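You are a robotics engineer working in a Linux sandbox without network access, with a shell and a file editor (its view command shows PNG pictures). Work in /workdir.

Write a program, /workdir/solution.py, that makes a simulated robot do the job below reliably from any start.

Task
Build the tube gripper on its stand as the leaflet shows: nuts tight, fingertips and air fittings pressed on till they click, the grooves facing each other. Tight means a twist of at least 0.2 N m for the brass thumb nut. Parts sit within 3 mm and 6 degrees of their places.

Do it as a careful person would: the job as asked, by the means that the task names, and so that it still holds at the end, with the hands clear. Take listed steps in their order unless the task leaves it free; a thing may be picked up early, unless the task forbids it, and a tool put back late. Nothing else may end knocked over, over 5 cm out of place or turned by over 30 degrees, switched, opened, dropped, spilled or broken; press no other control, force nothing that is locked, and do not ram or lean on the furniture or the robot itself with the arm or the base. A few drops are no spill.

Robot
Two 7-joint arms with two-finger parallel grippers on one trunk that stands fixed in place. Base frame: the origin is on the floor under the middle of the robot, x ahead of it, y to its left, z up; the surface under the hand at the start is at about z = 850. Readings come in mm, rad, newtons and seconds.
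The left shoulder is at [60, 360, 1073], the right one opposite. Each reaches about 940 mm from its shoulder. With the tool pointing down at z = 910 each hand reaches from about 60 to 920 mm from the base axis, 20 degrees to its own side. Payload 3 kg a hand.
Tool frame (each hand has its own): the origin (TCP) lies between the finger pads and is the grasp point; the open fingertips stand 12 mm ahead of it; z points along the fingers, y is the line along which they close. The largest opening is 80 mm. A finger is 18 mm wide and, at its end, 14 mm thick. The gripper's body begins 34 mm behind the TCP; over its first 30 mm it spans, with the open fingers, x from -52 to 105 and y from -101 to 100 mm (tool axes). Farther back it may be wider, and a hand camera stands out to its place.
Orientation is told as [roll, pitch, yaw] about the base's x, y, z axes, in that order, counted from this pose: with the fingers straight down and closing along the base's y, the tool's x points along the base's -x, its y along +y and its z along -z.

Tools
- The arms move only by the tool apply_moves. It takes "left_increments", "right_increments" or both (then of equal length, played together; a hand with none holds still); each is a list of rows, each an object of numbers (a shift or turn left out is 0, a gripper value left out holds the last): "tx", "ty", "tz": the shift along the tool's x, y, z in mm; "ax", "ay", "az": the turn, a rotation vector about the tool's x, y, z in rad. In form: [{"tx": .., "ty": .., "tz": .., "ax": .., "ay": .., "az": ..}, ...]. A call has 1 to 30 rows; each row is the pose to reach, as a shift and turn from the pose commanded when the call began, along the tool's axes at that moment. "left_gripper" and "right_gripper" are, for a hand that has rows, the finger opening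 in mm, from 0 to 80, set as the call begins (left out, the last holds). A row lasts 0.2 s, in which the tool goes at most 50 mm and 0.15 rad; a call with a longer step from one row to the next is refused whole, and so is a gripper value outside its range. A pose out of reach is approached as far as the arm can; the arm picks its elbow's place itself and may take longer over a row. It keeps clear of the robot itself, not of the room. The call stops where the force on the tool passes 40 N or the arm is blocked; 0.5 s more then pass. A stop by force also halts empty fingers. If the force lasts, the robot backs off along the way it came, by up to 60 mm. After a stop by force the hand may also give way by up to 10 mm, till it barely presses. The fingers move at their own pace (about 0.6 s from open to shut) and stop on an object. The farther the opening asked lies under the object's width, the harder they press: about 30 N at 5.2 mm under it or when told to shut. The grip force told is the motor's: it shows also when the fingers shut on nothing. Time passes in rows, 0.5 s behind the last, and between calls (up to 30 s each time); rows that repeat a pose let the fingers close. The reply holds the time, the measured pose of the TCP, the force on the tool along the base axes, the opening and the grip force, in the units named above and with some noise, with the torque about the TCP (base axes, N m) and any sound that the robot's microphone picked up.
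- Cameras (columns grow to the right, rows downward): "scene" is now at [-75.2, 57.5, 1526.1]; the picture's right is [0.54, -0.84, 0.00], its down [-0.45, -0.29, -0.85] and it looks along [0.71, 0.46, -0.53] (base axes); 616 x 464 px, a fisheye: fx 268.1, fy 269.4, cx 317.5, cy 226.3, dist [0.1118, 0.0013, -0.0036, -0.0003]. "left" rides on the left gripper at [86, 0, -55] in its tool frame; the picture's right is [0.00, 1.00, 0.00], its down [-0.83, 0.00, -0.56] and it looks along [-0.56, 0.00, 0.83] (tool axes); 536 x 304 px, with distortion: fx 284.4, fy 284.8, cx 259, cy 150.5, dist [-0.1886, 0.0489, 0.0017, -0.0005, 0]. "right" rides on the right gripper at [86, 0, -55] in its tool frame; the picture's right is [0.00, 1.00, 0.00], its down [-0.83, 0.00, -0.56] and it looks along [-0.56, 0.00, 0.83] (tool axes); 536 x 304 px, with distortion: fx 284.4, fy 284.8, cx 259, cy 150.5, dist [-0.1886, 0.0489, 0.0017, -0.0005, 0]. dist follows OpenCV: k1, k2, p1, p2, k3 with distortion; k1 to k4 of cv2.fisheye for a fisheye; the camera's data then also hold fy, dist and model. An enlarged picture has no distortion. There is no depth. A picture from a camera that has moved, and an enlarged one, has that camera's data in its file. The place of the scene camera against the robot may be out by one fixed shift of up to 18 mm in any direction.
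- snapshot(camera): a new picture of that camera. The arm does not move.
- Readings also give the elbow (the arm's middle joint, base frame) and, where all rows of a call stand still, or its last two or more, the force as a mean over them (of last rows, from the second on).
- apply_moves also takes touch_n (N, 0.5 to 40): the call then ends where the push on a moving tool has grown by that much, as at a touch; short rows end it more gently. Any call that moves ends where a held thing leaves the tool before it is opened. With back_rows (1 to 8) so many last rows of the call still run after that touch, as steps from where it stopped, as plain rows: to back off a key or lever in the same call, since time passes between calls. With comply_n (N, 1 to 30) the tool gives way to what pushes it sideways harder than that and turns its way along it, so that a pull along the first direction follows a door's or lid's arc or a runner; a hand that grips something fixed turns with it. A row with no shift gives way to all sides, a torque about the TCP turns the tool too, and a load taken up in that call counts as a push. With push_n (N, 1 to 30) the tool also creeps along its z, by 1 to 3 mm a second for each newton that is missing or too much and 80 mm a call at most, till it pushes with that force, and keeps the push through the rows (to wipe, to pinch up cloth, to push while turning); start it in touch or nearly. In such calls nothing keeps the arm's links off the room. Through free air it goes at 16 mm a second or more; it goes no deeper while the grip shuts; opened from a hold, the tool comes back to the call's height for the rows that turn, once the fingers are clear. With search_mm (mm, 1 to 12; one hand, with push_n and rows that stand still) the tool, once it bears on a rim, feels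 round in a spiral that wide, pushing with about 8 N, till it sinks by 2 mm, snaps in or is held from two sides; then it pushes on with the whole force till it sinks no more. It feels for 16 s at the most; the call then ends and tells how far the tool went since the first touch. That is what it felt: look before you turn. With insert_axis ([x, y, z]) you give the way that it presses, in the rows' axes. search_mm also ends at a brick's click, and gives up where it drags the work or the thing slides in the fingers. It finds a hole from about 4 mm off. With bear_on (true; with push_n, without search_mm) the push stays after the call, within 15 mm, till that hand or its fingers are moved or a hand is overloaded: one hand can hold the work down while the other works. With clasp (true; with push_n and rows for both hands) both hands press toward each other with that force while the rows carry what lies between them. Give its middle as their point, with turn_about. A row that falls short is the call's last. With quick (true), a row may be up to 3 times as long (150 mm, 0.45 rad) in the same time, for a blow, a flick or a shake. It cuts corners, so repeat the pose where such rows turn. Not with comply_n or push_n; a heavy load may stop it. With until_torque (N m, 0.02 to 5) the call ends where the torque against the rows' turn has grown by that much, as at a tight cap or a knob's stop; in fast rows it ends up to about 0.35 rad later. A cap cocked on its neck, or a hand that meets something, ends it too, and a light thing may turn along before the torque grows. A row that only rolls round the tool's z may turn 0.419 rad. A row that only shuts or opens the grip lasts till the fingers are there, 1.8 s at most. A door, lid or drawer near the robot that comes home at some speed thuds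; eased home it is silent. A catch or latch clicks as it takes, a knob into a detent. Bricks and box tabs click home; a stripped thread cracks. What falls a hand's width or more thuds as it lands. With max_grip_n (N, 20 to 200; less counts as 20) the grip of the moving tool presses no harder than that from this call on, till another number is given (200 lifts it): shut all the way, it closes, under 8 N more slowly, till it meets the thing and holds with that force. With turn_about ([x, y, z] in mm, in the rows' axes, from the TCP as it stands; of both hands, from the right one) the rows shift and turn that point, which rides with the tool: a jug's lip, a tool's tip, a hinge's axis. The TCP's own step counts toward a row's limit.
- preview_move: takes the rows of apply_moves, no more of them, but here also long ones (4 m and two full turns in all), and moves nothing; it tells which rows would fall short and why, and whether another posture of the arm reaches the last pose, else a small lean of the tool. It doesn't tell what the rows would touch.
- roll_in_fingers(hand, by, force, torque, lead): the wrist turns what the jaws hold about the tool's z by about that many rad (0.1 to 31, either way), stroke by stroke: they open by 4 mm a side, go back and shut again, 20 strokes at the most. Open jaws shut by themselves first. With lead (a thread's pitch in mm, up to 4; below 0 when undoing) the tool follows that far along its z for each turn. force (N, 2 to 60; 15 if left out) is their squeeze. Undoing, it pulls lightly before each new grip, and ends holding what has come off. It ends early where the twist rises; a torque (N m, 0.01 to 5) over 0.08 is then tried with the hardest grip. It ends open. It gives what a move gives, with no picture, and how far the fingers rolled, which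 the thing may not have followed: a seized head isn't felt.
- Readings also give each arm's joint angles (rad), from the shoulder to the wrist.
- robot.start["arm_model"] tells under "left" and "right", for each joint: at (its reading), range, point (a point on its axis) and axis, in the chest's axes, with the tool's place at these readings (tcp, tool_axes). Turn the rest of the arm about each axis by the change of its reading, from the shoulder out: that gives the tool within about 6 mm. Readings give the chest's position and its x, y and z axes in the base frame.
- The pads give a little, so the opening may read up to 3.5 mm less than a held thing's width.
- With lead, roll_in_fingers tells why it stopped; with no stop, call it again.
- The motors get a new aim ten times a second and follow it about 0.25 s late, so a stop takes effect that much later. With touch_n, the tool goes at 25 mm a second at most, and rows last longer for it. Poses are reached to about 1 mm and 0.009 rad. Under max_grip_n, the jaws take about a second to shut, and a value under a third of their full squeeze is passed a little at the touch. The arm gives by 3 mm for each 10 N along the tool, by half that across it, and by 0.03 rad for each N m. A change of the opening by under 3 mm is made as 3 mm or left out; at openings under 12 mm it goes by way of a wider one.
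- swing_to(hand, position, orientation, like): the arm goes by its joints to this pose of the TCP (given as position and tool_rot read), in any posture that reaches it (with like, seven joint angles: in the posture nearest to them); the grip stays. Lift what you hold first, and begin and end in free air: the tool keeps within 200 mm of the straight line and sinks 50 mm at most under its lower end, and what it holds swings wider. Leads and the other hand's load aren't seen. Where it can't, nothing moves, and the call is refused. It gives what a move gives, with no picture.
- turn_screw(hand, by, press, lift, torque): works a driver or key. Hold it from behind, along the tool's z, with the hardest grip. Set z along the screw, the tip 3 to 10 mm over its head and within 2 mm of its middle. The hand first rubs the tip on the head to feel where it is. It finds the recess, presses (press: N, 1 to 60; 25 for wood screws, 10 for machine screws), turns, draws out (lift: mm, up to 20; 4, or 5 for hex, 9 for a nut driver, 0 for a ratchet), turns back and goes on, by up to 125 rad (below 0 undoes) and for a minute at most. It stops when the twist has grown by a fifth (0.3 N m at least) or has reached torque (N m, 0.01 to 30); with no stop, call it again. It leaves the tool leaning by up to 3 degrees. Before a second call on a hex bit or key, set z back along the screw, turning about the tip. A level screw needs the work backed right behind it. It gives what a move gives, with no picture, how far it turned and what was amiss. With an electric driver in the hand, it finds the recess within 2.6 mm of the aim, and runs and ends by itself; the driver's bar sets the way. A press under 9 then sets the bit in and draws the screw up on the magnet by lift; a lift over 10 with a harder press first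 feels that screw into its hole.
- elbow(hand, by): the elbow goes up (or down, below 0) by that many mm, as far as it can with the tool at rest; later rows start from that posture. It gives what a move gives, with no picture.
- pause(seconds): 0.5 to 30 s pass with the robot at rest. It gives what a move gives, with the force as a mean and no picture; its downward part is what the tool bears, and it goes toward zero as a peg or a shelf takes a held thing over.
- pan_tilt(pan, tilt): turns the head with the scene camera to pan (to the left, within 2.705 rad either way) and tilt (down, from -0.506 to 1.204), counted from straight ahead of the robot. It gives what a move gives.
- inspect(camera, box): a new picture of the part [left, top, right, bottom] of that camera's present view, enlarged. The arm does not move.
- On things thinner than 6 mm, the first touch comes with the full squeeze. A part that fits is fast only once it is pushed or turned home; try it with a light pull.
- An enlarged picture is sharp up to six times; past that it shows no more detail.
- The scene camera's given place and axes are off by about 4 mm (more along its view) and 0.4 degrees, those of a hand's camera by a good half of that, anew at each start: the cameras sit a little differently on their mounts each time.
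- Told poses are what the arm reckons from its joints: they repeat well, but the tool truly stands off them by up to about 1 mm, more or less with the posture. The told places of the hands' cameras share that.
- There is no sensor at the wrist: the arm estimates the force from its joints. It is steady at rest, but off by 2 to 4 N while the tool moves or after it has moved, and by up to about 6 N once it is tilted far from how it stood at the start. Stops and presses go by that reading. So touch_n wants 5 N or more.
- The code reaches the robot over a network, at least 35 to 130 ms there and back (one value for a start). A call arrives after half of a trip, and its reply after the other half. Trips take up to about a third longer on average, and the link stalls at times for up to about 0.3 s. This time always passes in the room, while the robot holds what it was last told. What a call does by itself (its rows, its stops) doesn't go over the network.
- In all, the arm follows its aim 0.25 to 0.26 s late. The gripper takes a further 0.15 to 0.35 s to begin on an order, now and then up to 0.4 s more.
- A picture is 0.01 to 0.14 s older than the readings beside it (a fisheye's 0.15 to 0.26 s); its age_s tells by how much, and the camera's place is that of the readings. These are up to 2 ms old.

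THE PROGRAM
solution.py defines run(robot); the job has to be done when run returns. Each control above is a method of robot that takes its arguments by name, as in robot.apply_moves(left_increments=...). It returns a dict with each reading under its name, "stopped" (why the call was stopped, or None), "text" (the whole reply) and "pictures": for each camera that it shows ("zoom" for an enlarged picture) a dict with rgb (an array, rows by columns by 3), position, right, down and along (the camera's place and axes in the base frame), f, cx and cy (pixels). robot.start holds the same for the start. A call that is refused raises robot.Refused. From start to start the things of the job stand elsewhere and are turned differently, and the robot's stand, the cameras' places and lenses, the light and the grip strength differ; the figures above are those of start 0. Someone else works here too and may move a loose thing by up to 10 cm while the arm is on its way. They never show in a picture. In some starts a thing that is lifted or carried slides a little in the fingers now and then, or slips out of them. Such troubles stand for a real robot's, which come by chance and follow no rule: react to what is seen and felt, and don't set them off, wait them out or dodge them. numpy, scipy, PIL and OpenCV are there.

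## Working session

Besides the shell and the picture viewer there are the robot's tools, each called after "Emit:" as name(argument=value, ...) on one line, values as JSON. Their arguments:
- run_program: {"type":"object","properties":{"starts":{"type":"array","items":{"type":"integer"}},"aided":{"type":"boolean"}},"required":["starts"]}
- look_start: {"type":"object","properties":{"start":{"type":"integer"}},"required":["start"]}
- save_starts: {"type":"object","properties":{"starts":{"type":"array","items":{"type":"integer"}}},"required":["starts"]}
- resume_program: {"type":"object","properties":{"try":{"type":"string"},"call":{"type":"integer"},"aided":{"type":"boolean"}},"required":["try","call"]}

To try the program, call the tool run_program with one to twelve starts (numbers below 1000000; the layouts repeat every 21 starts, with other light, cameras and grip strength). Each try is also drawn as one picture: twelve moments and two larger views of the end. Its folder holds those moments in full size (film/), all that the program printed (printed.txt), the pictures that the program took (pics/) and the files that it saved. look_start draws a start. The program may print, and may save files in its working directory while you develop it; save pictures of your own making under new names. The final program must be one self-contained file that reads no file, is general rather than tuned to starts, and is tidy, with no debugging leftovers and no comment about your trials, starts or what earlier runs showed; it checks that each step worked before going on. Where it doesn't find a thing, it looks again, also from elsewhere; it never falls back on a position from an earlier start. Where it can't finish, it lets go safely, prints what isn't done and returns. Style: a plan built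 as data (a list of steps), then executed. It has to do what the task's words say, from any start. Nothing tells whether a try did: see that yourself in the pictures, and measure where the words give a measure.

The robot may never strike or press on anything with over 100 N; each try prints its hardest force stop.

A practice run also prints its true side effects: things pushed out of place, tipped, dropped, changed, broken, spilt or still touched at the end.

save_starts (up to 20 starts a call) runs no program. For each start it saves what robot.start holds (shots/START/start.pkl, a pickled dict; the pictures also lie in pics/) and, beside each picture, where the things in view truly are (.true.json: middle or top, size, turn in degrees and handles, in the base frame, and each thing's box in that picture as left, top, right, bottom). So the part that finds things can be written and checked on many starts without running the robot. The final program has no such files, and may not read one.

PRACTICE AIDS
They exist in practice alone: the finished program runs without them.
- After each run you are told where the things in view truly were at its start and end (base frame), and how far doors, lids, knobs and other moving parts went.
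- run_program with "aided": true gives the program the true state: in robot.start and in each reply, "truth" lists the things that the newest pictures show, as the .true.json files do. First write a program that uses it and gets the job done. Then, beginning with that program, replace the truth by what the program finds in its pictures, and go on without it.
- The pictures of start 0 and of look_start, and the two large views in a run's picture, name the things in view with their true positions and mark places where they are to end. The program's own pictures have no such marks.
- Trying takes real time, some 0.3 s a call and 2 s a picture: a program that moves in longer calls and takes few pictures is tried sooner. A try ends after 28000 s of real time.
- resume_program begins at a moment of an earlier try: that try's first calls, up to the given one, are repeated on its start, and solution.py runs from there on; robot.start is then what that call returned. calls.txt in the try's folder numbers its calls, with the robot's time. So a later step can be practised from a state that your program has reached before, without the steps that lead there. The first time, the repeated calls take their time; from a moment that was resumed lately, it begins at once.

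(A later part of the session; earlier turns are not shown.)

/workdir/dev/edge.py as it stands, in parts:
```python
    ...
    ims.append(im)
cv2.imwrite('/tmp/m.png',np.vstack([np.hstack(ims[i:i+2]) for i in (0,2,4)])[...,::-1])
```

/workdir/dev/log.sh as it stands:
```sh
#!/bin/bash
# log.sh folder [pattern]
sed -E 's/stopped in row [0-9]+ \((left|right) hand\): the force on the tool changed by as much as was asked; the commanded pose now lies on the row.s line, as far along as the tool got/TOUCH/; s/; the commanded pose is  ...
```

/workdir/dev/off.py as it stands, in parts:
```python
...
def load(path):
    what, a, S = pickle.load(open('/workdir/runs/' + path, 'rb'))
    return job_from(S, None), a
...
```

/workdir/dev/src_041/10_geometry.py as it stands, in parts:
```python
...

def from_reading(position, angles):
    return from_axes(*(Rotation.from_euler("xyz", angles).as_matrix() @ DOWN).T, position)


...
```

Emit:
run_program(starts=[20,129,130,131,132,134,135,136,137,138])

```text
start 20: the program ran to its end; ended at 1513 s after 980 calls; force stops 0; side effects: none; picture: runs/043_start20/film.png
truly, at the start (base frame, mm): service stand middle [668.0, 110.0, 873.0], turned -90.0 degrees; gripper body middle [713.0, 301.0, 891.0], turned 75.0 degrees; gripper finger middle [529.0, 376.0, 884.0], turned 35.0 degrees; jaw sensor middle [603.0, -224.0, 857.0], turned -1.0 degrees; gripper finger middle [561.0, 72.0, 885.0], turned 52.0 degrees; jaw sensor middle [663.0, -225.0, 857.0], turned 178.0 degrees; grooved fingertip middle [705.0, -97.0, 869.0], turned -149.0 degrees; brass thumb nut middle [811.0, 206.0, 858.0], turned -80.0 degrees; air fitting middle [514.0, -35.0, 857.0], turned 118.0 degrees; grooved fingertip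 middle [760.0, -154.0, 869.0], turned -45.0 degrees; brass thumb nut middle [767.0, 58.0, 866.0], turned -35.0 degrees; air fitting middle [556.0, -27.0, 865.0], turned -18.0 degrees; gripper kit board middle [660.0, 110.0, 860.0], turned -90.0 degrees; gripper leaflet middle [950.0, 147.0, 983.0], turned -91.0 degrees; lab beaker middle [730.0, 590.0, 897.0], turned -70.0 degrees; conical flask middle [840.0, 550.0, 922.0], turned -90.0 degrees
truly, at the end (base frame, mm): service stand middle [668.0, 110.0, 873.0], turned -90.0 degrees; gripper body middle [664.0, 110.0, 908.0], turned -90.0 degrees; gripper finger middle [680.0, 149.0, 949.0], turned 91.0 degrees; jaw sensor middle [639.0, 164.0, 900.0], turned 85.0 degrees; gripper finger middle [681.0, 71.0, 949.0], turned -90.0 degrees; jaw sensor middle [638.0, 56.0, 900.0], turned 10.0 degrees; grooved fingertip middle [680.0, 123.0, 975.0], turned 89.0 degrees; brass thumb nut middle [680.0, 52.0, 939.0], turned -130.0 degrees; air fitting middle [638.0, 92.0, 898.0], turned 82.0 degrees; grooved fingertip middle [680.0, 96.0, 975.0], turned -90.0 degrees; brass thumb nut middle [681.0, 168.0, 939.0], turned 51.0 degrees; air fitting middle [638.0, 128.0, 898.0], turned 121.0 degrees; cream tube rack middle [585.0, 640.0, 881.0], turned -90.0 degrees
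The gripper is built.

start 129: the program ran to its end; ended at 1807 s after 1112 calls; force stops 0; side effects: none; picture: runs/043_start129/film.png
truly, at the start (base frame, mm): service stand middle [683.0, 139.0, 873.0], turned -90.0 degrees; gripper body middle [719.0, 440.0, 891.0], turned 68.0 degrees; gripper finger middle [552.0, 356.0, 885.0], turned 88.0 degrees; jaw sensor middle [528.0, 87.0, 871.0], turned -98.0 degrees; gripper finger middle [564.0, 137.0, 885.0], turned -98.0 degrees; jaw sensor middle [518.0, 44.0, 871.0], turned -133.0 degrees; grooved fingertip middle [706.0, -125.0, 869.0], turned 99.0 degrees; brass thumb nut middle [797.0, 264.0, 866.0], turned -126.0 degrees; air fitting middle [715.0, -187.0, 857.0], turned -32.0 degrees; grooved fingertip middle [799.0, -53.0, 869.0], turned 74.0 degrees; brass thumb nut middle [662.0, -114.0, 866.0], turned 5.0 degrees; air fitting middle [624.0, -198.0, 857.0], turned 23.0 degrees; gripper kit board middle [675.0, 139.0, 860.0], turned -90.0 degrees
truly, at the end (base frame, mm): service stand middle [684.0, 139.0, 873.0], turned -90.0 degrees; gripper body middle [680.0, 140.0, 908.0], turned -91.0 degrees; gripper finger middle [696.0, 101.0, 949.0], turned -90.0 degrees; jaw sensor middle [653.0, 86.0, 900.0], turned -79.0 degrees; gripper finger middle [696.0, 178.0, 949.0], turned 91.0 degrees; jaw sensor middle [655.0, 194.0, 900.0], turned -83.0 degrees; grooved fingertip middle [696.0, 126.0, 975.0], turned -91.0 degrees; brass thumb nut middle [697.0, 198.0, 939.0], turned 155.0 degrees; air fitting middle [654.0, 122.0, 898.0], turned -151.0 degrees; grooved fingertip middle [697.0, 153.0, 975.0], turned 89.0 degrees; brass thumb nut middle [695.0, 82.0, 939.0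], turned -22.0 degrees; air fitting middle [654.0, 158.0, 898.0], turned -135.0 degrees; blank tube middle [571.0, 626.0, 905.0], turned -90.0 degrees; cream tube rack middle [585.0, 690.0, 881.0], turned -90.0 degrees
The gripper is built.

start 130: the program ran to its end; ended at 1924 s after 1231 calls; force stops 0; side effects: none; picture: runs/043_start130/film.png
truly, at the start (base frame, mm): service stand middle [604.0, 52.0, 873.0], turned -91.0 degrees; gripper body middle [648.0, 242.0, 891.0], turned 69.0 degrees; gripper finger middle [528.0, 440.0, 877.0], turned 4.0 degrees; jaw sensor middle [517.0, 87.0, 879.0], turned -5.0 degrees; gripper finger middle [476.0, -67.0, 885.0], turned -78.0 degrees; jaw sensor middle [488.0, -163.0, 879.0], turned -118.0 degrees; grooved fingertip middle [638.0, -228.0, 869.0], turned 60.0 degrees; brass thumb nut middle [686.0, -215.0, 866.0], turned 178.0 degrees; air fitting middle [499.0, 43.0, 865.0], turned 72.0 degrees; grooved fingertip middle [642.0, -109.0, 869.0], turned 82.0 degrees; brass thumb nut middle [769.0, -215.0, 858.0], turned -44.0 degrees; gripper kit board middle [596.0, 52.0, 860.0], turned -91.0 degrees
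truly, at the end (base frame, mm): service stand middle [604.0, 52.0, 873.0], turned -91.0 degrees; gripper body middle [601.0, 52.0, 908.0], turned -91.0 degrees; gripper finger middle [617.0, 13.0, 949.0], turned -91.0 degrees; jaw sensor middle [370.0, 49.0, 872.0], turned -1.0 degrees; gripper finger middle [617.0, 91.0, 949.0], turned 90.0 degrees; jaw sensor middle [488.0, -163.0, 879.0], turned -118.0 degrees; grooved fingertip middle [617.0, 39.0, 975.0], turned -91.0 degrees; brass thumb nut middle [616.0, -6.0, 939.0], turned 176.0 degrees; air fitting middle [574.0, 34.0, 898.0], turned 146.0 degrees; grooved fingertip middle [617.0, 65.0, 975.0], turned 90.0 degrees; brass thumb nut middle [617.0, 110.0, 939.0], turned -49.0 degrees; blank tube middle [521.0, 526.0, 905.0], turned -90.0 degrees; sample tube middle [521.0, 578.0, 905.0], turned -90.0 degrees; glass test tube middle [547.0, 577.0, 905.0], turned -90.0 degrees; cream tube rack middle [535.0, 590.0, 881.0], turned -90.0 degrees; lab beaker middle [680.0, 540.0, 897.0], turned -70.0 degrees
Stopped: found no air fitting that a hand could take
Not done: left air fitting, right jaw sensor, left jaw sensor

start 131: the program ran to its end; ended at 1483 s after 895 calls; force stops 0; side effects: none; picture: runs/043_start131/film.png
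truly, at the start (base frame, mm): service stand middle [618.0, 60.0, 873.0], turned -90.0 degrees; gripper body middle [654.0, 308.0, 891.0], turned -61.0 degrees; gripper finger middle [513.0, 264.0, 885.0], turned 91.0 degrees; jaw sensor middle [500.0, -132.0, 879.0], turned -114.0 degrees; gripper finger middle [521.0, 162.0, 885.0], turned 118.0 degrees; jaw sensor middle [720.0, -232.0, 879.0], turned 144.0 degrees; grooved fingertip middle [727.0, 95.0, 869.0], turned -79.0 degrees; brass thumb nut middle [731.0, -13.0, 866.0], turned -135.0 degrees; air fitting middle [474.0, 32.0, 859.0], turned -162.0 degrees; grooved fingertip middle [668.0, -228.0, 869.0], turned -165.0 degrees; brass thumb nut middle [668.0, -133.0, 866.0], turned -153.0 degrees; air fitting middle [588.0, 180.0, 865.0], turned 36.0 degrees; gripper kit board middle [610.0, 60.0, 860.0], turned -90.0 degrees; gripper leaflet middle [892.0, 126.0, 983.0], turned -95.0 degrees; blank tube middle [521.0, 526.0, 905.0], turned -90.0 degrees; lab beaker middle [680.0, 540.0, 897.0], turned -70.0 degrees
truly, at the end (base frame, mm): service stand middle [620.0, 61.0, 873.0], turned -90.0 degrees; gripper body middle [616.0, 61.0, 908.0], turned -90.0 degrees; gripper finger middle [632.0, 22.0, 949.0], turned -91.0 degrees; jaw sensor middle [590.0, 115.0, 900.0], turned 3.0 degrees; gripper finger middle [632.0, 100.0, 949.0], turned 91.0 degrees; jaw sensor middle [590.0, 7.0, 900.0], turned 136.0 degrees; grooved fingertip middle [632.0, 48.0, 975.0], turned -90.0 degrees; brass thumb nut middle [632.0, 119.0, 939.0], turned -140.0 degrees; air fitting middle [590.0, 79.0, 898.0], turned -169.0 degrees; grooved fingertip middle [632.0, 74.0, 975.0], turned 90.0 degrees; brass thumb nut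 middle [632.0, 3.0, 939.0], turned -149.0 degrees; air fitting middle [590.0, 43.0, 898.0], turned 174.0 degrees; blank tube middle [521.0, 526.0, 905.0], turned -90.0 degrees; cream tube rack middle [535.0, 590.0, 881.0], turned -90.0 degrees; lab beaker middle [680.0, 540.0, 897.0], turned -70.0 degrees
The gripper is built.

start 132: the program ran to its end; ended at 1628 s after 1000 calls; force stops 0; side effects: none; picture: runs/043_start132/film.png
truly, at the start (base frame, mm): service stand middle [668.0, -40.0, 873.0], turned -90.0 degrees; gripper body middle [729.0, 151.0, 891.0], turned -70.0 degrees; gripper finger middle [513.0, 227.0, 877.0], turned 77.0 degrees; jaw sensor middle [553.0, -1.0, 879.0], turned 167.0 degrees; gripper finger middle [600.0, 331.0, 877.0], turned 33.0 degrees; jaw sensor middle [593.0, -348.0, 879.0], turned 40.0 degrees; grooved fingertip middle [816.0, -73.0, 861.0], turned 108.0 degrees; brass thumb nut middle [831.0, -290.0, 858.0], turned 116.0 degrees; air fitting middle [510.0, 139.0, 857.0], turned 6.0 degrees; grooved fingertip middle [771.0, 12.0, 869.0], turned 99.0 degrees; brass thumb nut middle [679.0, -281.0, 866.0], turned 83.0 degrees; air fitting middle [565.0, -154.0, 865.0], turned 92.0 degrees; blank tube middle [571.0, 426.0, 905.0], turned -90.0 degrees; gripper kit board middle [660.0, -40.0, 860.0], turned -90.0 degrees; sample tube middle [571.0, 478.0, 905.0], turned -90.0 degrees; glass test tube middle [597.0, 477.0, 905.0], turned -90.0 degrees
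truly, at the end (base frame, mm): service stand middle [669.0, -39.0, 873.0], turned -90.0 degrees; gripper body middle [665.0, -39.0, 908.0], turned -90.0 degrees; gripper finger middle [681.0, -78.0, 949.0], turned -90.0 degrees; jaw sensor middle [639.0, -94.0, 900.0], turned 135.0 degrees; gripper finger middle [681.0, 0.0, 949.0], turned 91.0 degrees; jaw sensor middle [639.0, 14.0, 900.0], turned 45.0 degrees; grooved fingertip middle [682.0, -26.0, 975.0], turned 90.0 degrees; brass thumb nut middle [681.0, 19.0, 939.0], turned 116.0 degrees; air fitting middle [639.0, -21.0, 898.0], turned 151.0 degrees; grooved fingertip middle [681.0, -53.0, 975.0], turned -90.0 degrees; brass thumb nut middle [681.0, -97.0, 939.0], turned 90.0 degrees; air fitting middle [639.0, -57.0, 898.0], turned -121.0 degrees; sample tube middle [571.0, 478.0, 905.0], turned -90.0 degrees; blank tube middle [571.0, 426.0, 905.0], turned -90.0 degrees; glass test tube middle [597.0, 477.0, 905.0], turned -90.0 degrees; cream tube rack middle [585.0, 490.0, 881.0], turned -90.0 degrees
The gripper is built.

start 134: the program ran to its end; ended at 1463 s after 908 calls; force stops 0; side effects: none; picture: runs/043_start134/film.png
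truly, at the start (base frame, mm): service stand middle [618.0, 210.0, 873.0], turned -90.0 degrees; gripper body middle [699.0, 487.0, 891.0], turned -96.0 degrees; gripper finger middle [501.0, 463.0, 885.0], turned 123.0 degrees; jaw sensor middle [575.0, 31.0, 879.0], turned -137.0 degrees; gripper finger middle [486.0, 328.0, 885.0], turned -93.0 degrees; jaw sensor middle [486.0, -29.0, 879.0], turned 17.0 degrees; grooved fingertip middle [770.0, 67.0, 861.0], turned 115.0 degrees; brass thumb nut middle [635.0, 373.0, 866.0], turned 129.0 degrees; air fitting middle [552.0, -140.0, 857.0], turned 22.0 degrees; grooved fingertip middle [754.0, -79.0, 859.0], turned 91.0 degrees; brass thumb nut middle [765.0, 252.0, 858.0], turned 16.0 degrees; air fitting middle [603.0, -96.0, 865.0], turned -17.0 degrees; gripper kit board middle [610.0, 210.0, 860.0], turned -90.0 degrees; blank tube middle [521.0, 676.0, 905.0], turned -90.0 degrees; gripper leaflet middle [902.0, 296.0, 983.0], turned -90.0 degrees
truly, at the end (base frame, mm): service stand middle [619.0, 210.0, 873.0], turned -90.0 degrees; gripper body middle [615.0, 210.0, 908.0], turned -90.0 degrees; gripper finger middle [631.0, 249.0, 949.0], turned 91.0 degrees; jaw sensor middle [589.0, 264.0, 900.0], turned -106.0 degrees; gripper finger middle [631.0, 171.0, 949.0], turned -90.0 degrees; jaw sensor middle [589.0, 156.0, 900.0], turned -81.0 degrees; grooved fingertip middle [632.0, 197.0, 975.0], turned -90.0 degrees; brass thumb nut middle [631.0, 152.0, 939.0], turned 30.0 degrees; air fitting middle [589.0, 192.0, 898.0], turned 168.0 degrees; grooved fingertip middle [632.0, 223.0, 975.0], turned 90.0 degrees; brass thumb nut middle [631.0, 268.0, 939.0], turned -63.0 degrees; air fitting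 middle [589.0, 228.0, 898.0], turned 131.0 degrees; blank tube middle [521.0, 676.0, 905.0], turned -90.0 degrees; cream tube rack middle [535.0, 740.0, 881.0], turned -90.0 degrees
The gripper is built.

start 135: the program ran to its end; ended at 2050 s after 1226 calls; force stops 0; side effects: none; picture: runs/043_start135/film.png
truly, at the start (base frame, mm): service stand middle [663.0, 188.0, 873.0], turned -88.0 degrees; gripper body middle [692.0, 486.0, 891.0], turned -10.0 degrees; gripper finger middle [568.0, 551.0, 877.0], turned 145.0 degrees; jaw sensor middle [637.0, -36.0, 879.0], turned -111.0 degrees; gripper finger middle [539.0, 468.0, 885.0], turned 141.0 degrees; jaw sensor middle [614.0, -104.0, 879.0], turned -145.0 degrees; grooved fingertip middle [811.0, 45.0, 860.0], turned -28.0 degrees; brass thumb nut middle [780.0, -50.0, 866.0], turned -52.0 degrees; air fitting middle [527.0, -113.0, 857.0], turned 158.0 degrees; grooved fingertip middle [811.0, 94.0, 859.0], turned -178.0 degrees; brass thumb nut middle [654.0, 40.0, 866.0], turned 72.0 degrees; air fitting middle [554.0, 251.0, 865.0], turned -33.0 degrees; gripper kit board middle [655.0, 188.0, 860.0], turned -88.0 degrees
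truly, at the end (base frame, mm): service stand middle [663.0, 188.0, 873.0], turned -88.0 degrees; gripper body middle [659.0, 188.0, 908.0], turned -88.0 degrees; gripper finger middle [673.0, 227.0, 949.0], turned 93.0 degrees; jaw sensor middle [635.0, 133.0, 900.0], turned -79.0 degrees; gripper finger middle [677.0, 149.0, 949.0], turned -87.0 degrees; jaw sensor middle [631.0, 241.0, 900.0], turned -94.0 degrees; grooved fingertip middle [675.0, 174.0, 975.0], turned -88.0 degrees; brass thumb nut middle [673.0, 246.0, 939.0], turned -20.0 degrees; air fitting middle [634.0, 169.0, 898.0], turned -6.0 degrees; grooved fingertip middle [675.0, 201.0, 975.0], turned 93.0 degrees; brass thumb nut middle [677.0, 130.0, 939.0], turned 75.0 degrees; air fitting middle [632.0, 205.0, 898.0], turned -178.0 degrees; blank tube middle [571.0, 676.0, 905.0], turned -90.0 degrees
The gripper is built.

start 136: the program ran to its end; ended at 1473 s after 913 calls; force stops 0; side effects: none; picture: runs/043_start136/film.png
truly, at the start (base frame, mm): service stand middle [618.0, 210.0, 873.0], turned -90.0 degrees; gripper body middle [694.0, 405.0, 891.0], turned -170.0 degrees; gripper finger middle [491.0, 511.0, 885.0], turned 120.0 degrees; jaw sensor middle [509.0, 266.0, 879.0], turned -46.0 degrees; gripper finger middle [508.0, 210.0, 885.0], turned -160.0 degrees; jaw sensor middle [470.0, -11.0, 871.0], turned -21.0 degrees; grooved fingertip middle [782.0, -77.0, 861.0], turned -26.0 degrees; brass thumb nut middle [635.0, -14.0, 866.0], turned 47.0 degrees; air fitting middle [549.0, -85.0, 865.0], turned -160.0 degrees; grooved fingertip middle [603.0, 40.0, 869.0], turned -44.0 degrees; brass thumb nut middle [704.0, -43.0, 866.0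], turned -19.0 degrees; air fitting middle [605.0, -92.0, 865.0], turned 50.0 degrees; gripper kit board middle [610.0, 210.0, 860.0], turned -90.0 degrees; gripper leaflet middle [901.0, 242.0, 983.0], turned -87.0 degrees
truly, at the end (base frame, mm): service stand middle [618.0, 210.0, 873.0], turned -90.0 degrees; gripper body middle [614.0, 210.0, 908.0], turned -90.0 degrees; gripper finger middle [630.0, 249.0, 949.0], turned 91.0 degrees; jaw sensor middle [588.0, 263.0, 900.0], turned -83.0 degrees; gripper finger middle [630.0, 171.0, 949.0], turned -90.0 degrees; jaw sensor middle [588.0, 155.0, 900.0], turned 19.0 degrees; grooved fingertip middle [631.0, 223.0, 975.0], turned 90.0 degrees; brass thumb nut middle [630.0, 268.0, 939.0], turned 29.0 degrees; air fitting middle [588.0, 192.0, 898.0], turned -93.0 degrees; grooved fingertip middle [630.0, 196.0, 975.0], turned -90.0 degrees; brass thumb nut middle [630.0, 152.0, 939.0], turned -40.0 degrees; air fitting middle [588.0, 228.0, 898.0], turned -152.0 degrees; sample tube middle [521.0, 728.0, 905.0], turned -90.0 degrees; cream tube rack middle [535.0, 740.0, 881.0], turned -90.0 degrees
The gripper is built.

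start 137: the program ran to its end; ended at 1616 s after 1020 calls; force stops 0; side effects: none; picture: runs/043_start137/film.png
truly, at the start (base frame, mm): service stand middle [668.0, 60.0, 873.0], turned -90.0 degrees; gripper body middle [686.0, 398.0, 889.0], turned -169.0 degrees; gripper finger middle [568.0, 57.0, 885.0], turned 3.0 degrees; jaw sensor middle [724.0, -290.0, 871.0], turned -44.0 degrees; gripper finger middle [564.0, 271.0, 885.0], turned -127.0 degrees; jaw sensor middle [553.0, 114.0, 879.0], turned -116.0 degrees; grooved fingertip middle [803.0, 81.0, 860.0], turned 76.0 degrees; brass thumb nut middle [732.0, -220.0, 866.0], turned -56.0 degrees; air fitting middle [514.0, -56.0, 857.0], turned 28.0 degrees; grooved fingertip middle [778.0, -61.0, 869.0], turned -63.0 degrees; brass thumb nut middle [823.0, -163.0, 858.0], turned -13.0 degrees; air fitting middle [627.0, -301.0, 857.0], turned 116.0 degrees; gripper kit board middle [660.0, 60.0, 860.0], turned -90.0 degrees; blank tube middle [571.0, 526.0, 905.0], turned -90.0 degrees; gripper leaflet middle [937.0, 104.0, 983.0], turned -86.0 degrees; lab beaker middle [730.0, 540.0, 897.0], turned -70.0 degrees
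truly, at the end (base frame, mm): service stand middle [668.0, 60.0, 873.0], turned -90.0 degrees; gripper body middle [664.0, 61.0, 908.0], turned -90.0 degrees; gripper finger middle [680.0, 22.0, 949.0], turned -89.0 degrees; jaw sensor middle [638.0, 7.0, 900.0], turned 25.0 degrees; gripper finger middle [681.0, 100.0, 949.0], turned 90.0 degrees; jaw sensor middle [638.0, 115.0, 900.0], turned -3.0 degrees; grooved fingertip middle [681.0, 75.0, 975.0], turned 90.0 degrees; brass thumb nut middle [680.0, 3.0, 939.0], turned -66.0 degrees; air fitting middle [639.0, 79.0, 898.0], turned 155.0 degrees; grooved fingertip middle [680.0, 48.0, 975.0], turned -91.0 degrees; brass thumb nut middle [681.0, 119.0, 939.0], turned 9.0 degrees; air fitting middle [638.0, 43.0, 898.0], turned 148.0 degrees; blank tube middle [571.0, 526.0, 905.0], turned -90.0 degrees; cream tube rack middle [585.0, 590.0, 881.0], turned -90.0 degrees; lab beaker middle [730.0, 540.0, 897.0], turned -70.0 degrees
The gripper is built.

start 138: the program ran to its end; ended at 1686 s after 1022 calls; force stops 0; side effects: none; picture: runs/043_start138/film.png
truly, at the start (base frame, mm): service stand middle [653.0, 45.0, 873.0], turned -90.0 degrees; gripper body middle [704.0, 247.0, 891.0], turned 16.0 degrees; gripper finger middle [551.0, 155.0, 885.0], turned 29.0 degrees; jaw sensor middle [550.0, -122.0, 879.0], turned -146.0 degrees; gripper finger middle [654.0, 428.0, 877.0], turned -143.0 degrees; jaw sensor middle [616.0, -204.0, 879.0], turned -57.0 degrees; grooved fingertip middle [784.0, -1.0, 860.0], turned 0.0 degrees; brass thumb nut middle [737.0, -202.0, 866.0], turned -107.0 degrees; air fitting middle [549.0, 216.0, 865.0], turned -46.0 degrees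; grooved fingertip middle [741.0, 137.0, 869.0], turned -53.0 degrees; brass thumb nut middle [761.0, -155.0, 866.0], turned 15.0 degrees; air fitting middle [724.0, -262.0, 865.0], turned -52.0 degrees; gripper kit board middle [645.0, 45.0, 860.0], turned -90.0 degrees; gripper leaflet middle [923.0, 156.0, 983.0], turned -96.0 degrees; blank tube middle [571.0, 526.0, 905.0], turned -90.0 degrees; lab beaker middle [730.0, 540.0, 897.0], turned -70.0 degrees
truly, at the end (base frame, mm): service stand middle [653.0, 45.0, 873.0], turned -90.0 degrees; gripper body middle [649.0, 45.0, 908.0], turned -90.0 degrees; gripper finger middle [665.0, 7.0, 949.0], turned -89.0 degrees; jaw sensor middle [623.0, -9.0, 900.0], turned 175.0 degrees; gripper finger middle [665.0, 84.0, 949.0], turned 91.0 degrees; jaw sensor middle [624.0, 99.0, 900.0], turned -42.0 degrees; grooved fingertip middle [665.0, 32.0, 975.0], turned -90.0 degrees; brass thumb nut middle [665.0, -13.0, 939.0], turned -105.0 degrees; air fitting middle [623.0, 63.0, 898.0], turned 143.0 degrees; grooved fingertip middle [665.0, 59.0, 975.0], turned 90.0 degrees; brass thumb nut middle [665.0, 103.0, 939.0], turned 10.0 degrees; air fitting middle [623.0, 27.0, 898.0], turned -169.0 degrees; blank tube middle [571.0, 526.0, 905.0], turned -90.0 degrees; cream tube rack middle [585.0, 590.0, 881.0], turned -90.0 degrees; lab beaker middle [730.0, 540.0, 897.0], turned -70.0 degrees
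The gripper is built.
```

```bash
cd /workdir; ls runs | grep -E "start(4|25|46|67|88|109)$"; W=150 dev/log.sh 041_start109 "fitting" | head -30; ls runs/043_start130 runs/043_start130/pics | head -30; ls runs/043_start130/pics | wc -l
```

```text
003_start4
004_start4
005_start4
006_start4
021_start4
022_start4
026_start4
027_start25
031_start46
036_start67
038_start88
041_start109
 104 121s likely air fitting [(0.76, [519.0, 85.0]), (0.44, [513.0, 39.0]), (0.42, [690.0, 404.0]), (0.37, [535.0, -325.0])]
 733 1192s ===== right air fitting
 733 1192s likely air fitting [(0.7, [490.0, -164.0]), (0.63, [389.0, 4.0]), (0.51, [500.0, 42.0]), (0.37, [535.0, -325.0])]
 743 1208s examine right air fitting 0.47 score 7 col 0.02 at [492.1 -162.7 878. ] up [-0.07 -0. 1. ] low 863.8 UNSURE
 751 1220s likely air fitting [(0.73, [490.0, -164.0]), (0.47, [523.0, -326.0]), (0.44, [497.0, 37.0]), (0.28, [820.0, -110.0])]
 763 1239s examine right air fitting 0.79 score 44 col 0.76 at [523.6 -328.8 857.7] up [1. 0. -0.02] low 850.5
 772 1269s pregrasp air fitting 0.80 score 46 col 0.73 at [523.5 -328.7 857.3] up [1. 0. -0.02] low 850.1 d [-0.1 0.06 -0.84] [-0. 0.1 0.1] deg
 782 1287s in hand air fitting 0.77 score 40 col 0.91 at [399.1 -69.4 876.1] up [0.94 0. -0.33] low 865.6 d [-0.07 -0.21 0.26] [-0. 0.6 0.1] deg
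 799 1316s examine right air fitting 0.88 score 55 col 0.92 at [401.4 -72.6 858.8] up [1. 0. -0.02] low 851.6
 802 1324s pregrasp air fitting 0.92 score 52 col 0.94 at [402.2 -72.6 858. ] up [1. -0. -0.02] low 850.8 d [0.77 -0.08 -0.23] [0. 0.1 -0.5] deg
 814 1342s in hand air fitting 0.81 score 40 at [575.1 35.2 918.8] up [0. -0. 1.] low 904.8 d [-0.46 0.66 -0.2 ] [0.1 0. 0. ] deg
 834 1373s ===== left air fitting
 834 1373s likely air fitting [(0.73, [490.0, -164.0]), (0.44, [497.0, 37.0]), (0.39, [389.0, 9.0]), (0.28, [820.0, -110.0])]
 845 1392s examine right air fitting 0.46 score 6 col 0.02 at [492.5 -162.1 877.1] up [-0.08 -0. 1. ] low 862.9 UNSURE
 853 1404s likely air fitting [(0.72, [489.0, -164.0]), (0.63, [389.0, 1.0]), (0.5, [497.0, 38.0]), (0.29, [820.0, -110.0])]
 868 1432s examine left air fitting 0.36 score -5 col 0.01 at [401.9 6.2 863.8] up [0.47 0.11 0.88] low 850.2 UNSURE
 875 1440s likely air fitting [(0.65, [392.0, -4.0]), (0.43, [513.0, 41.0]), (0.3, [496.0, -175.0]), (0.29, [820.0, -110.0])]
 885 1456s examine left air fitting 0.80 score 47 col 0.81 at [500. 42.9 865.6] up [-1. 0. -0.02] low 858.4
 889 1468s pregrasp air fitting 0.83 score 51 col 0.84 at [500.5 43.2 865.3] up [-1. -0. -0.02] low 858.1 d [0.54 0.26 -0.89] [0. 0. 0.] deg
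 898 1481s in hand air fitting 0.91 score 51 col 0.76 at [360.3 -69.7 873.1] up [-1. -0. -0.01] low 866.0 d [-0.03 -0.11 -0.1 ] [0.3 0.3 0.4] deg
 915 1510s examine right air fitting 0.89 score 57 col 0.97 at [360.5 -70. 858.2] up [-1. 0. -0.] low 851.2
 918 1517s pregrasp air fitting 0.88 score 49 col 0.87 at [360.5 -69.8 858.1] up [1. 0. -0.01] low 851.0 d [0. 0.22 0.06] [0.2 0.2 0.3] deg
 929 1532s in hand air fitting 0.77 score 35 col 0.94 at [575.7 70.1 918.1] up [-0. -0.01 1. ] low 904.1 d [0.22 0.23 -0.39] [0.1 -0.4 -0. ] deg
runs/043_start130:
calls.txt
film
film.png
pics
printed.txt
solution.py

runs/043_start130/pics:
000_left.json
000_left.png
000_right.json
000_right.png
000_scene.json
000_scene.png
007_zoom.json
007_zoom.png
008_zoom.json
008_zoom.png
011_zoom.json
011_zoom.png
012_zoom.json
012_zoom.png
014_zoom.json
014_zoom.png
018_zoom.json
018_zoom.png
020_zoom.json
020_zoom.png
022_zoom.json
730
```

View /workdir/runs/043_start130/film.png

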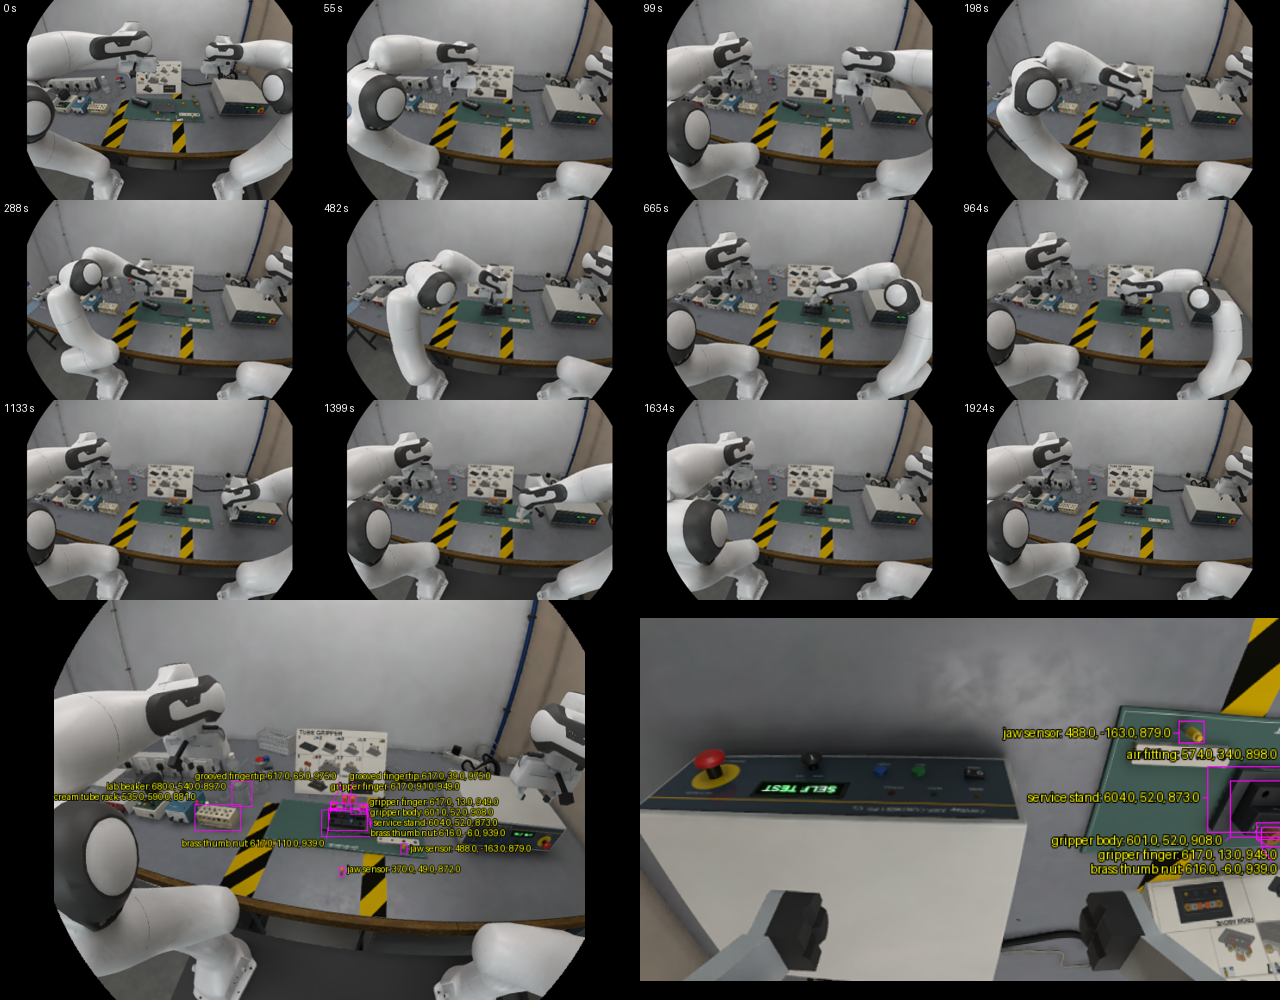

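```bash
cd /workdir; cat runs/043_start130/pics/020_zoom.json | cut -c1-500; cat > dev/seen.py <<'EOF'
import sys, glob, json, cv2, numpy as np
run=sys.argv[1]; P=np.array(eval(sys.argv[2]),float); R=float(sys.argv[3]) if len(sys.argv)>3 else 45; lo=int(sys.argv[4]) if len(sys.argv)>4 else 0
tiles=[]
for j in sorted(glob.glob('/workdir/runs/%s/pics/*_zoom.json'%run), key=lambda s:int(s.split('/')[-1].split('_')[0])):
    n=int(j.split('/')[-1].split('_')[0]); c=json.load(open(j))
    if n<lo: continue
    d=P-c['position']; z=d@c['along']
    if z<50: continue
    f=c.get('f',c.get('fx')); u,v=f*(d@c['right'])/z+c['cx'],f*(d@c['down'])/z+c['cy']
    im=cv2.imread(j[:-5]+'.png'); h,w=im.shape[:2]
    if 0<u<w and 0<v<h:
        s=100/(f*R/z); t=cv2.warpAffine(im,np.array([[s,0,100-s*u],[0,s,100-s*v]]),(200,200),flags=cv2.INTER_CUBIC)
        cv2.putText(t,'%d %.1f'%(n,f/z),(2,14),0,.5,(0,255,255),1); tiles.append(t)
print(len(tiles)); tiles=tiles[:48]
while len(tiles)%8: tiles.append(np.zeros_like(tiles[0]))
cv2.imwrite('/tmp/m.png',np.vstack([np.hstack(tiles[i:i+8]) for i in range(0,len(tiles),8)]))
EOF
python dev/seen.py 043_start130 "(524,-329,858)"
```

```text
{"position": [243.4, 621.4, 1204.6], "right": [-0.0025, 1.0, -0.0029], "down": [0.6281, 0.0038, 0.7782], "along": [0.7782, 0.0002, -0.6281], "f": 232.6, "cx": 257.7, "cy": 152.9, "age_s": 0.117}
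64
```

View /tmp/m.png

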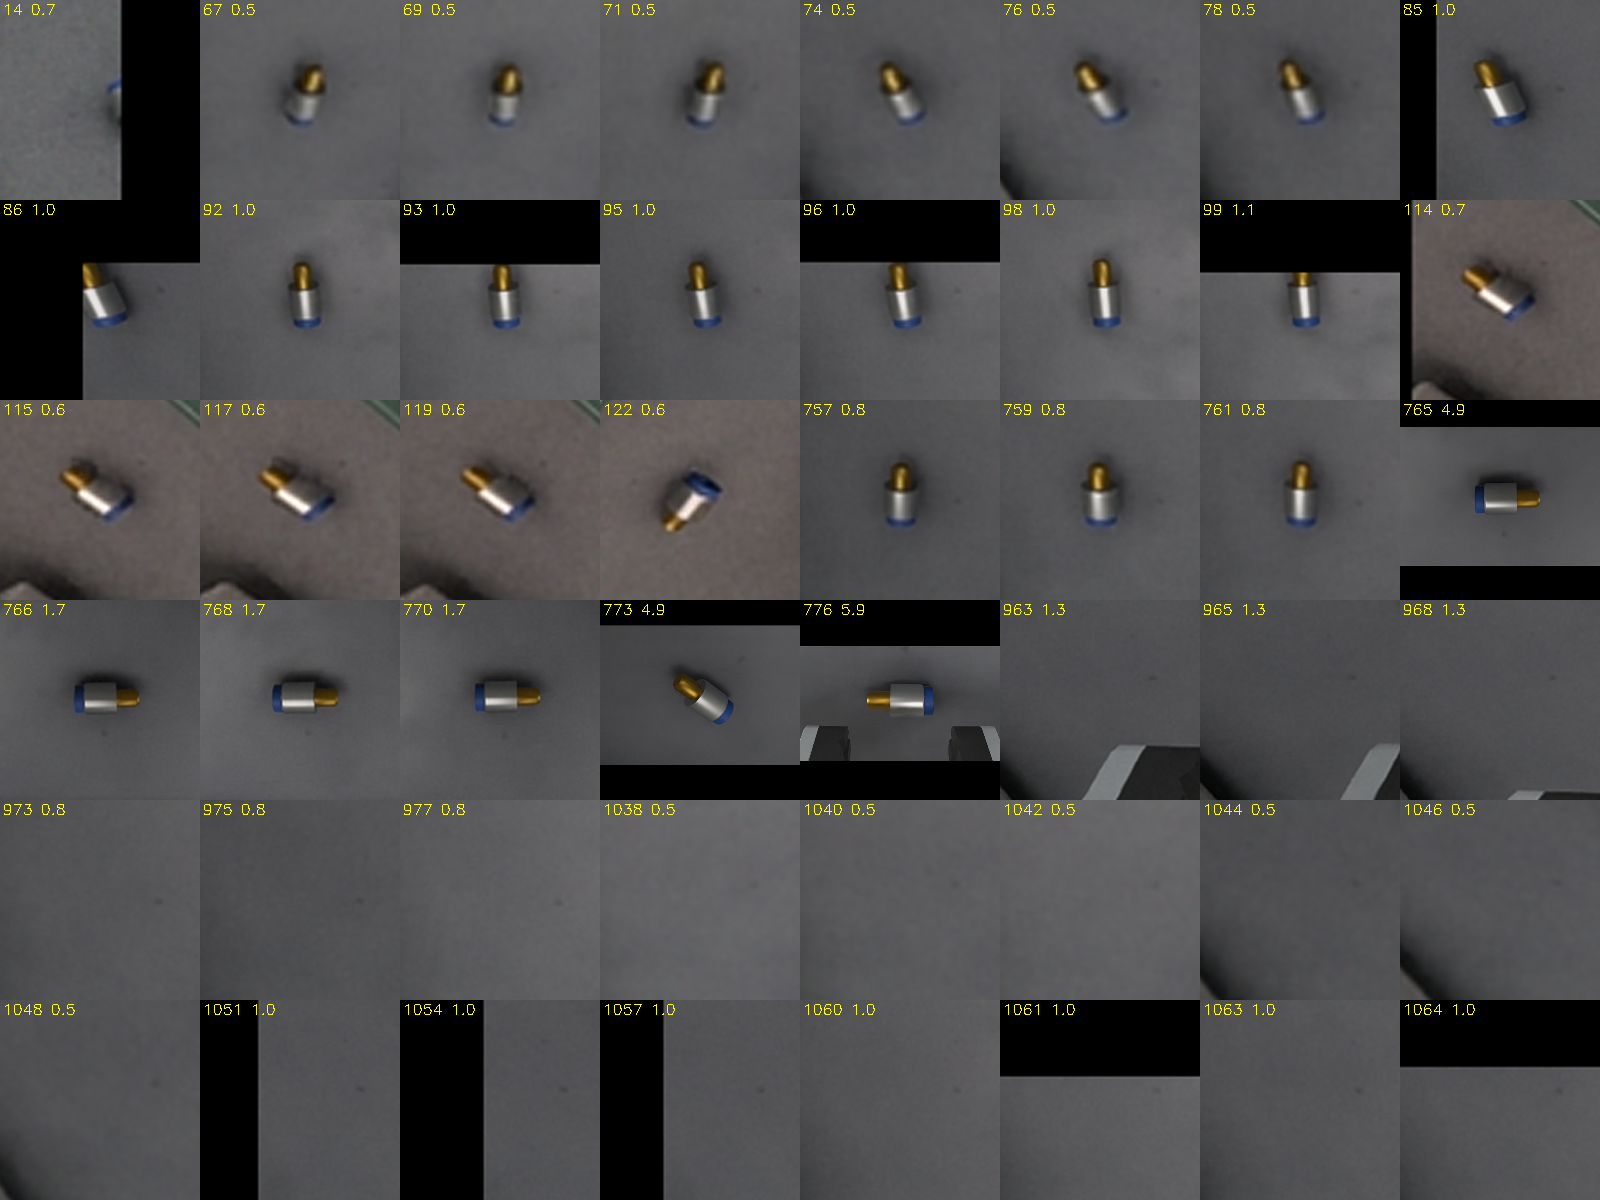

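```bash
cd /workdir; cat > dev/sheet.py <<'EOF'
import sys, glob, json, cv2, numpy as np
run=sys.argv[1]; lo,hi=int(sys.argv[2]),int(sys.argv[3]); every=int(sys.argv[4]) if len(sys.argv)>4 else 1
tiles=[]
for j in sorted(glob.glob('/workdir/runs/%s/pics/*_zoom.json'%run), key=lambda s:int(s.split('/')[-1].split('_')[0])):
    n=int(j.split('/')[-1].split('_')[0]); c=json.load(open(j))
    if not lo<=n<=hi: continue
    im=cv2.imread(j[:-5]+'.png'); t=cv2.resize(im,(400,227)); p=np.array(c['position']); a=np.array(c['along']); m=p+a*(858-p[2])/a[2]
    cv2.putText(t,'%d (%.0f,%.0f)'%(n,m[0],m[1]),(2,14),0,.5,(0,255,255),1); tiles.append(t)
tiles=tiles[::every][:24]; print(len(tiles))
while len(tiles)%4: tiles.append(np.zeros_like(tiles[0]))
cv2.imwrite('/tmp/m.png',np.vstack([np.hstack(tiles[i:i+4]) for i in range(0,len(tiles),4)]))
EOF
python dev/sheet.py 043_start130 773 850; sed -n 760,800p runs/043_start130/calls.txt | tr '\n' ';'
```

```text
24
760 1216.2 s apply_moves;761 1216.3 s inspect;762 1216.4 s inspect;763 1217.4 s apply_moves;764 1217.5 s inspect;765 1218.5 s apply_moves;766 1218.5 s inspect;767 1224.1 s apply_moves;768 1224.2 s inspect;769 1227.2 s apply_moves;770 1231.2 s apply_moves;771 1231.3 s inspect;772 1232.5 s apply_moves;773 1232.6 s inspect;774 1233.8 s apply_moves;775 1233.8 s inspect;776 1238.8 s apply_moves;777 1243.8 s apply_moves;778 1248.8 s apply_moves;779 1250.0 s apply_moves;780 1251.3 s apply_moves;781 1251.4 s inspect;782 1251.5 s inspect;783 1252.5 s apply_moves;784 1252.6 s inspect;785 1253.6 s apply_moves;786 1253.7 s inspect;787 1258.2 s apply_moves;788 1258.3 s inspect;789 1261.1 s apply_moves;790 1265.1 s apply_moves;791 1265.2 s inspect;792 1266.4 s apply_moves;793 1266.5 s inspect;794 1267.7 s apply_moves;795 1267.8 s inspect;796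 1275.3 s apply_moves;797 1276.6 s apply_moves;798 1276.7 s inspect;799 1276.8 s inspect;800 1277.8 s apply_moves;
```

View /tmp/m.png

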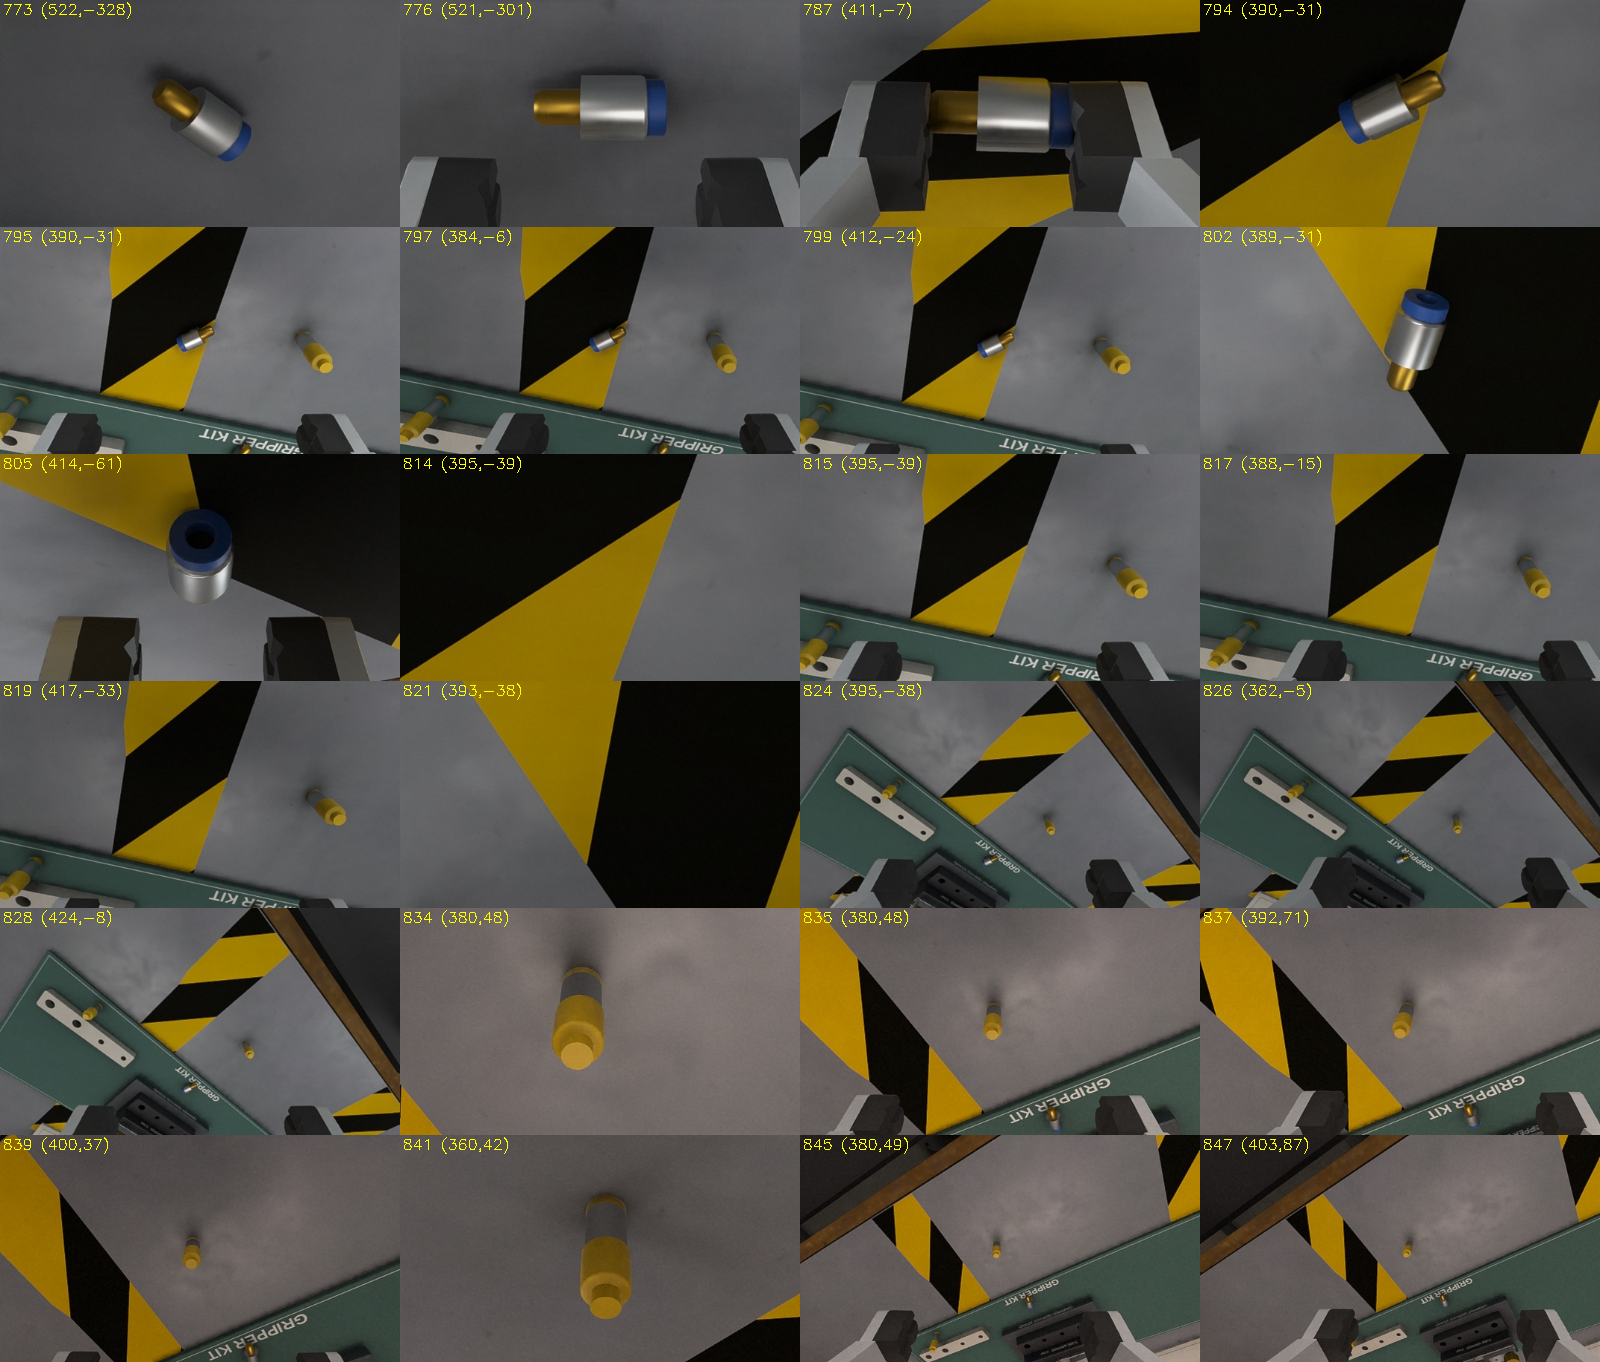

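```bash
cd /workdir; sed -n 745,762p runs/043_start130/calls.txt | tr '\n' ';'; cat > solution.py <<'EOF'
def run(robot):
    s = robot.start
    print(s["text"][:1500])
    r = robot.pause(seconds=3)
    print(r["text"][-400:])
    for pan, tilt in ((0, 0.9), (0, 1.2), (-0.8, 1.0), (0.8, 1.0)):
        robot.pan_tilt(pan=pan, tilt=tilt)
        r = robot.snapshot(camera="scene")
        print(pan, tilt, [t for t in r.get("truth", []) if "fitting" in str(t)])
EOF
```

```text
745 1190.2 s inspect;746 1191.3 s apply_moves;747 1191.3 s inspect;748 1196.8 s apply_moves;749 1196.9 s inspect;750 1201.2 s apply_moves;751 1202.9 s apply_moves;752 1203.0 s inspect;753 1204.1 s apply_moves;754 1205.1 s apply_moves;755 1206.1 s apply_moves;756 1207.9 s apply_moves;757 1209.5 s apply_moves;758 1210.8 s apply_moves;759 1211.8 s apply_moves;760 1216.2 s apply_moves;761 1216.3 s inspect;762 1216.4 s inspect;
```

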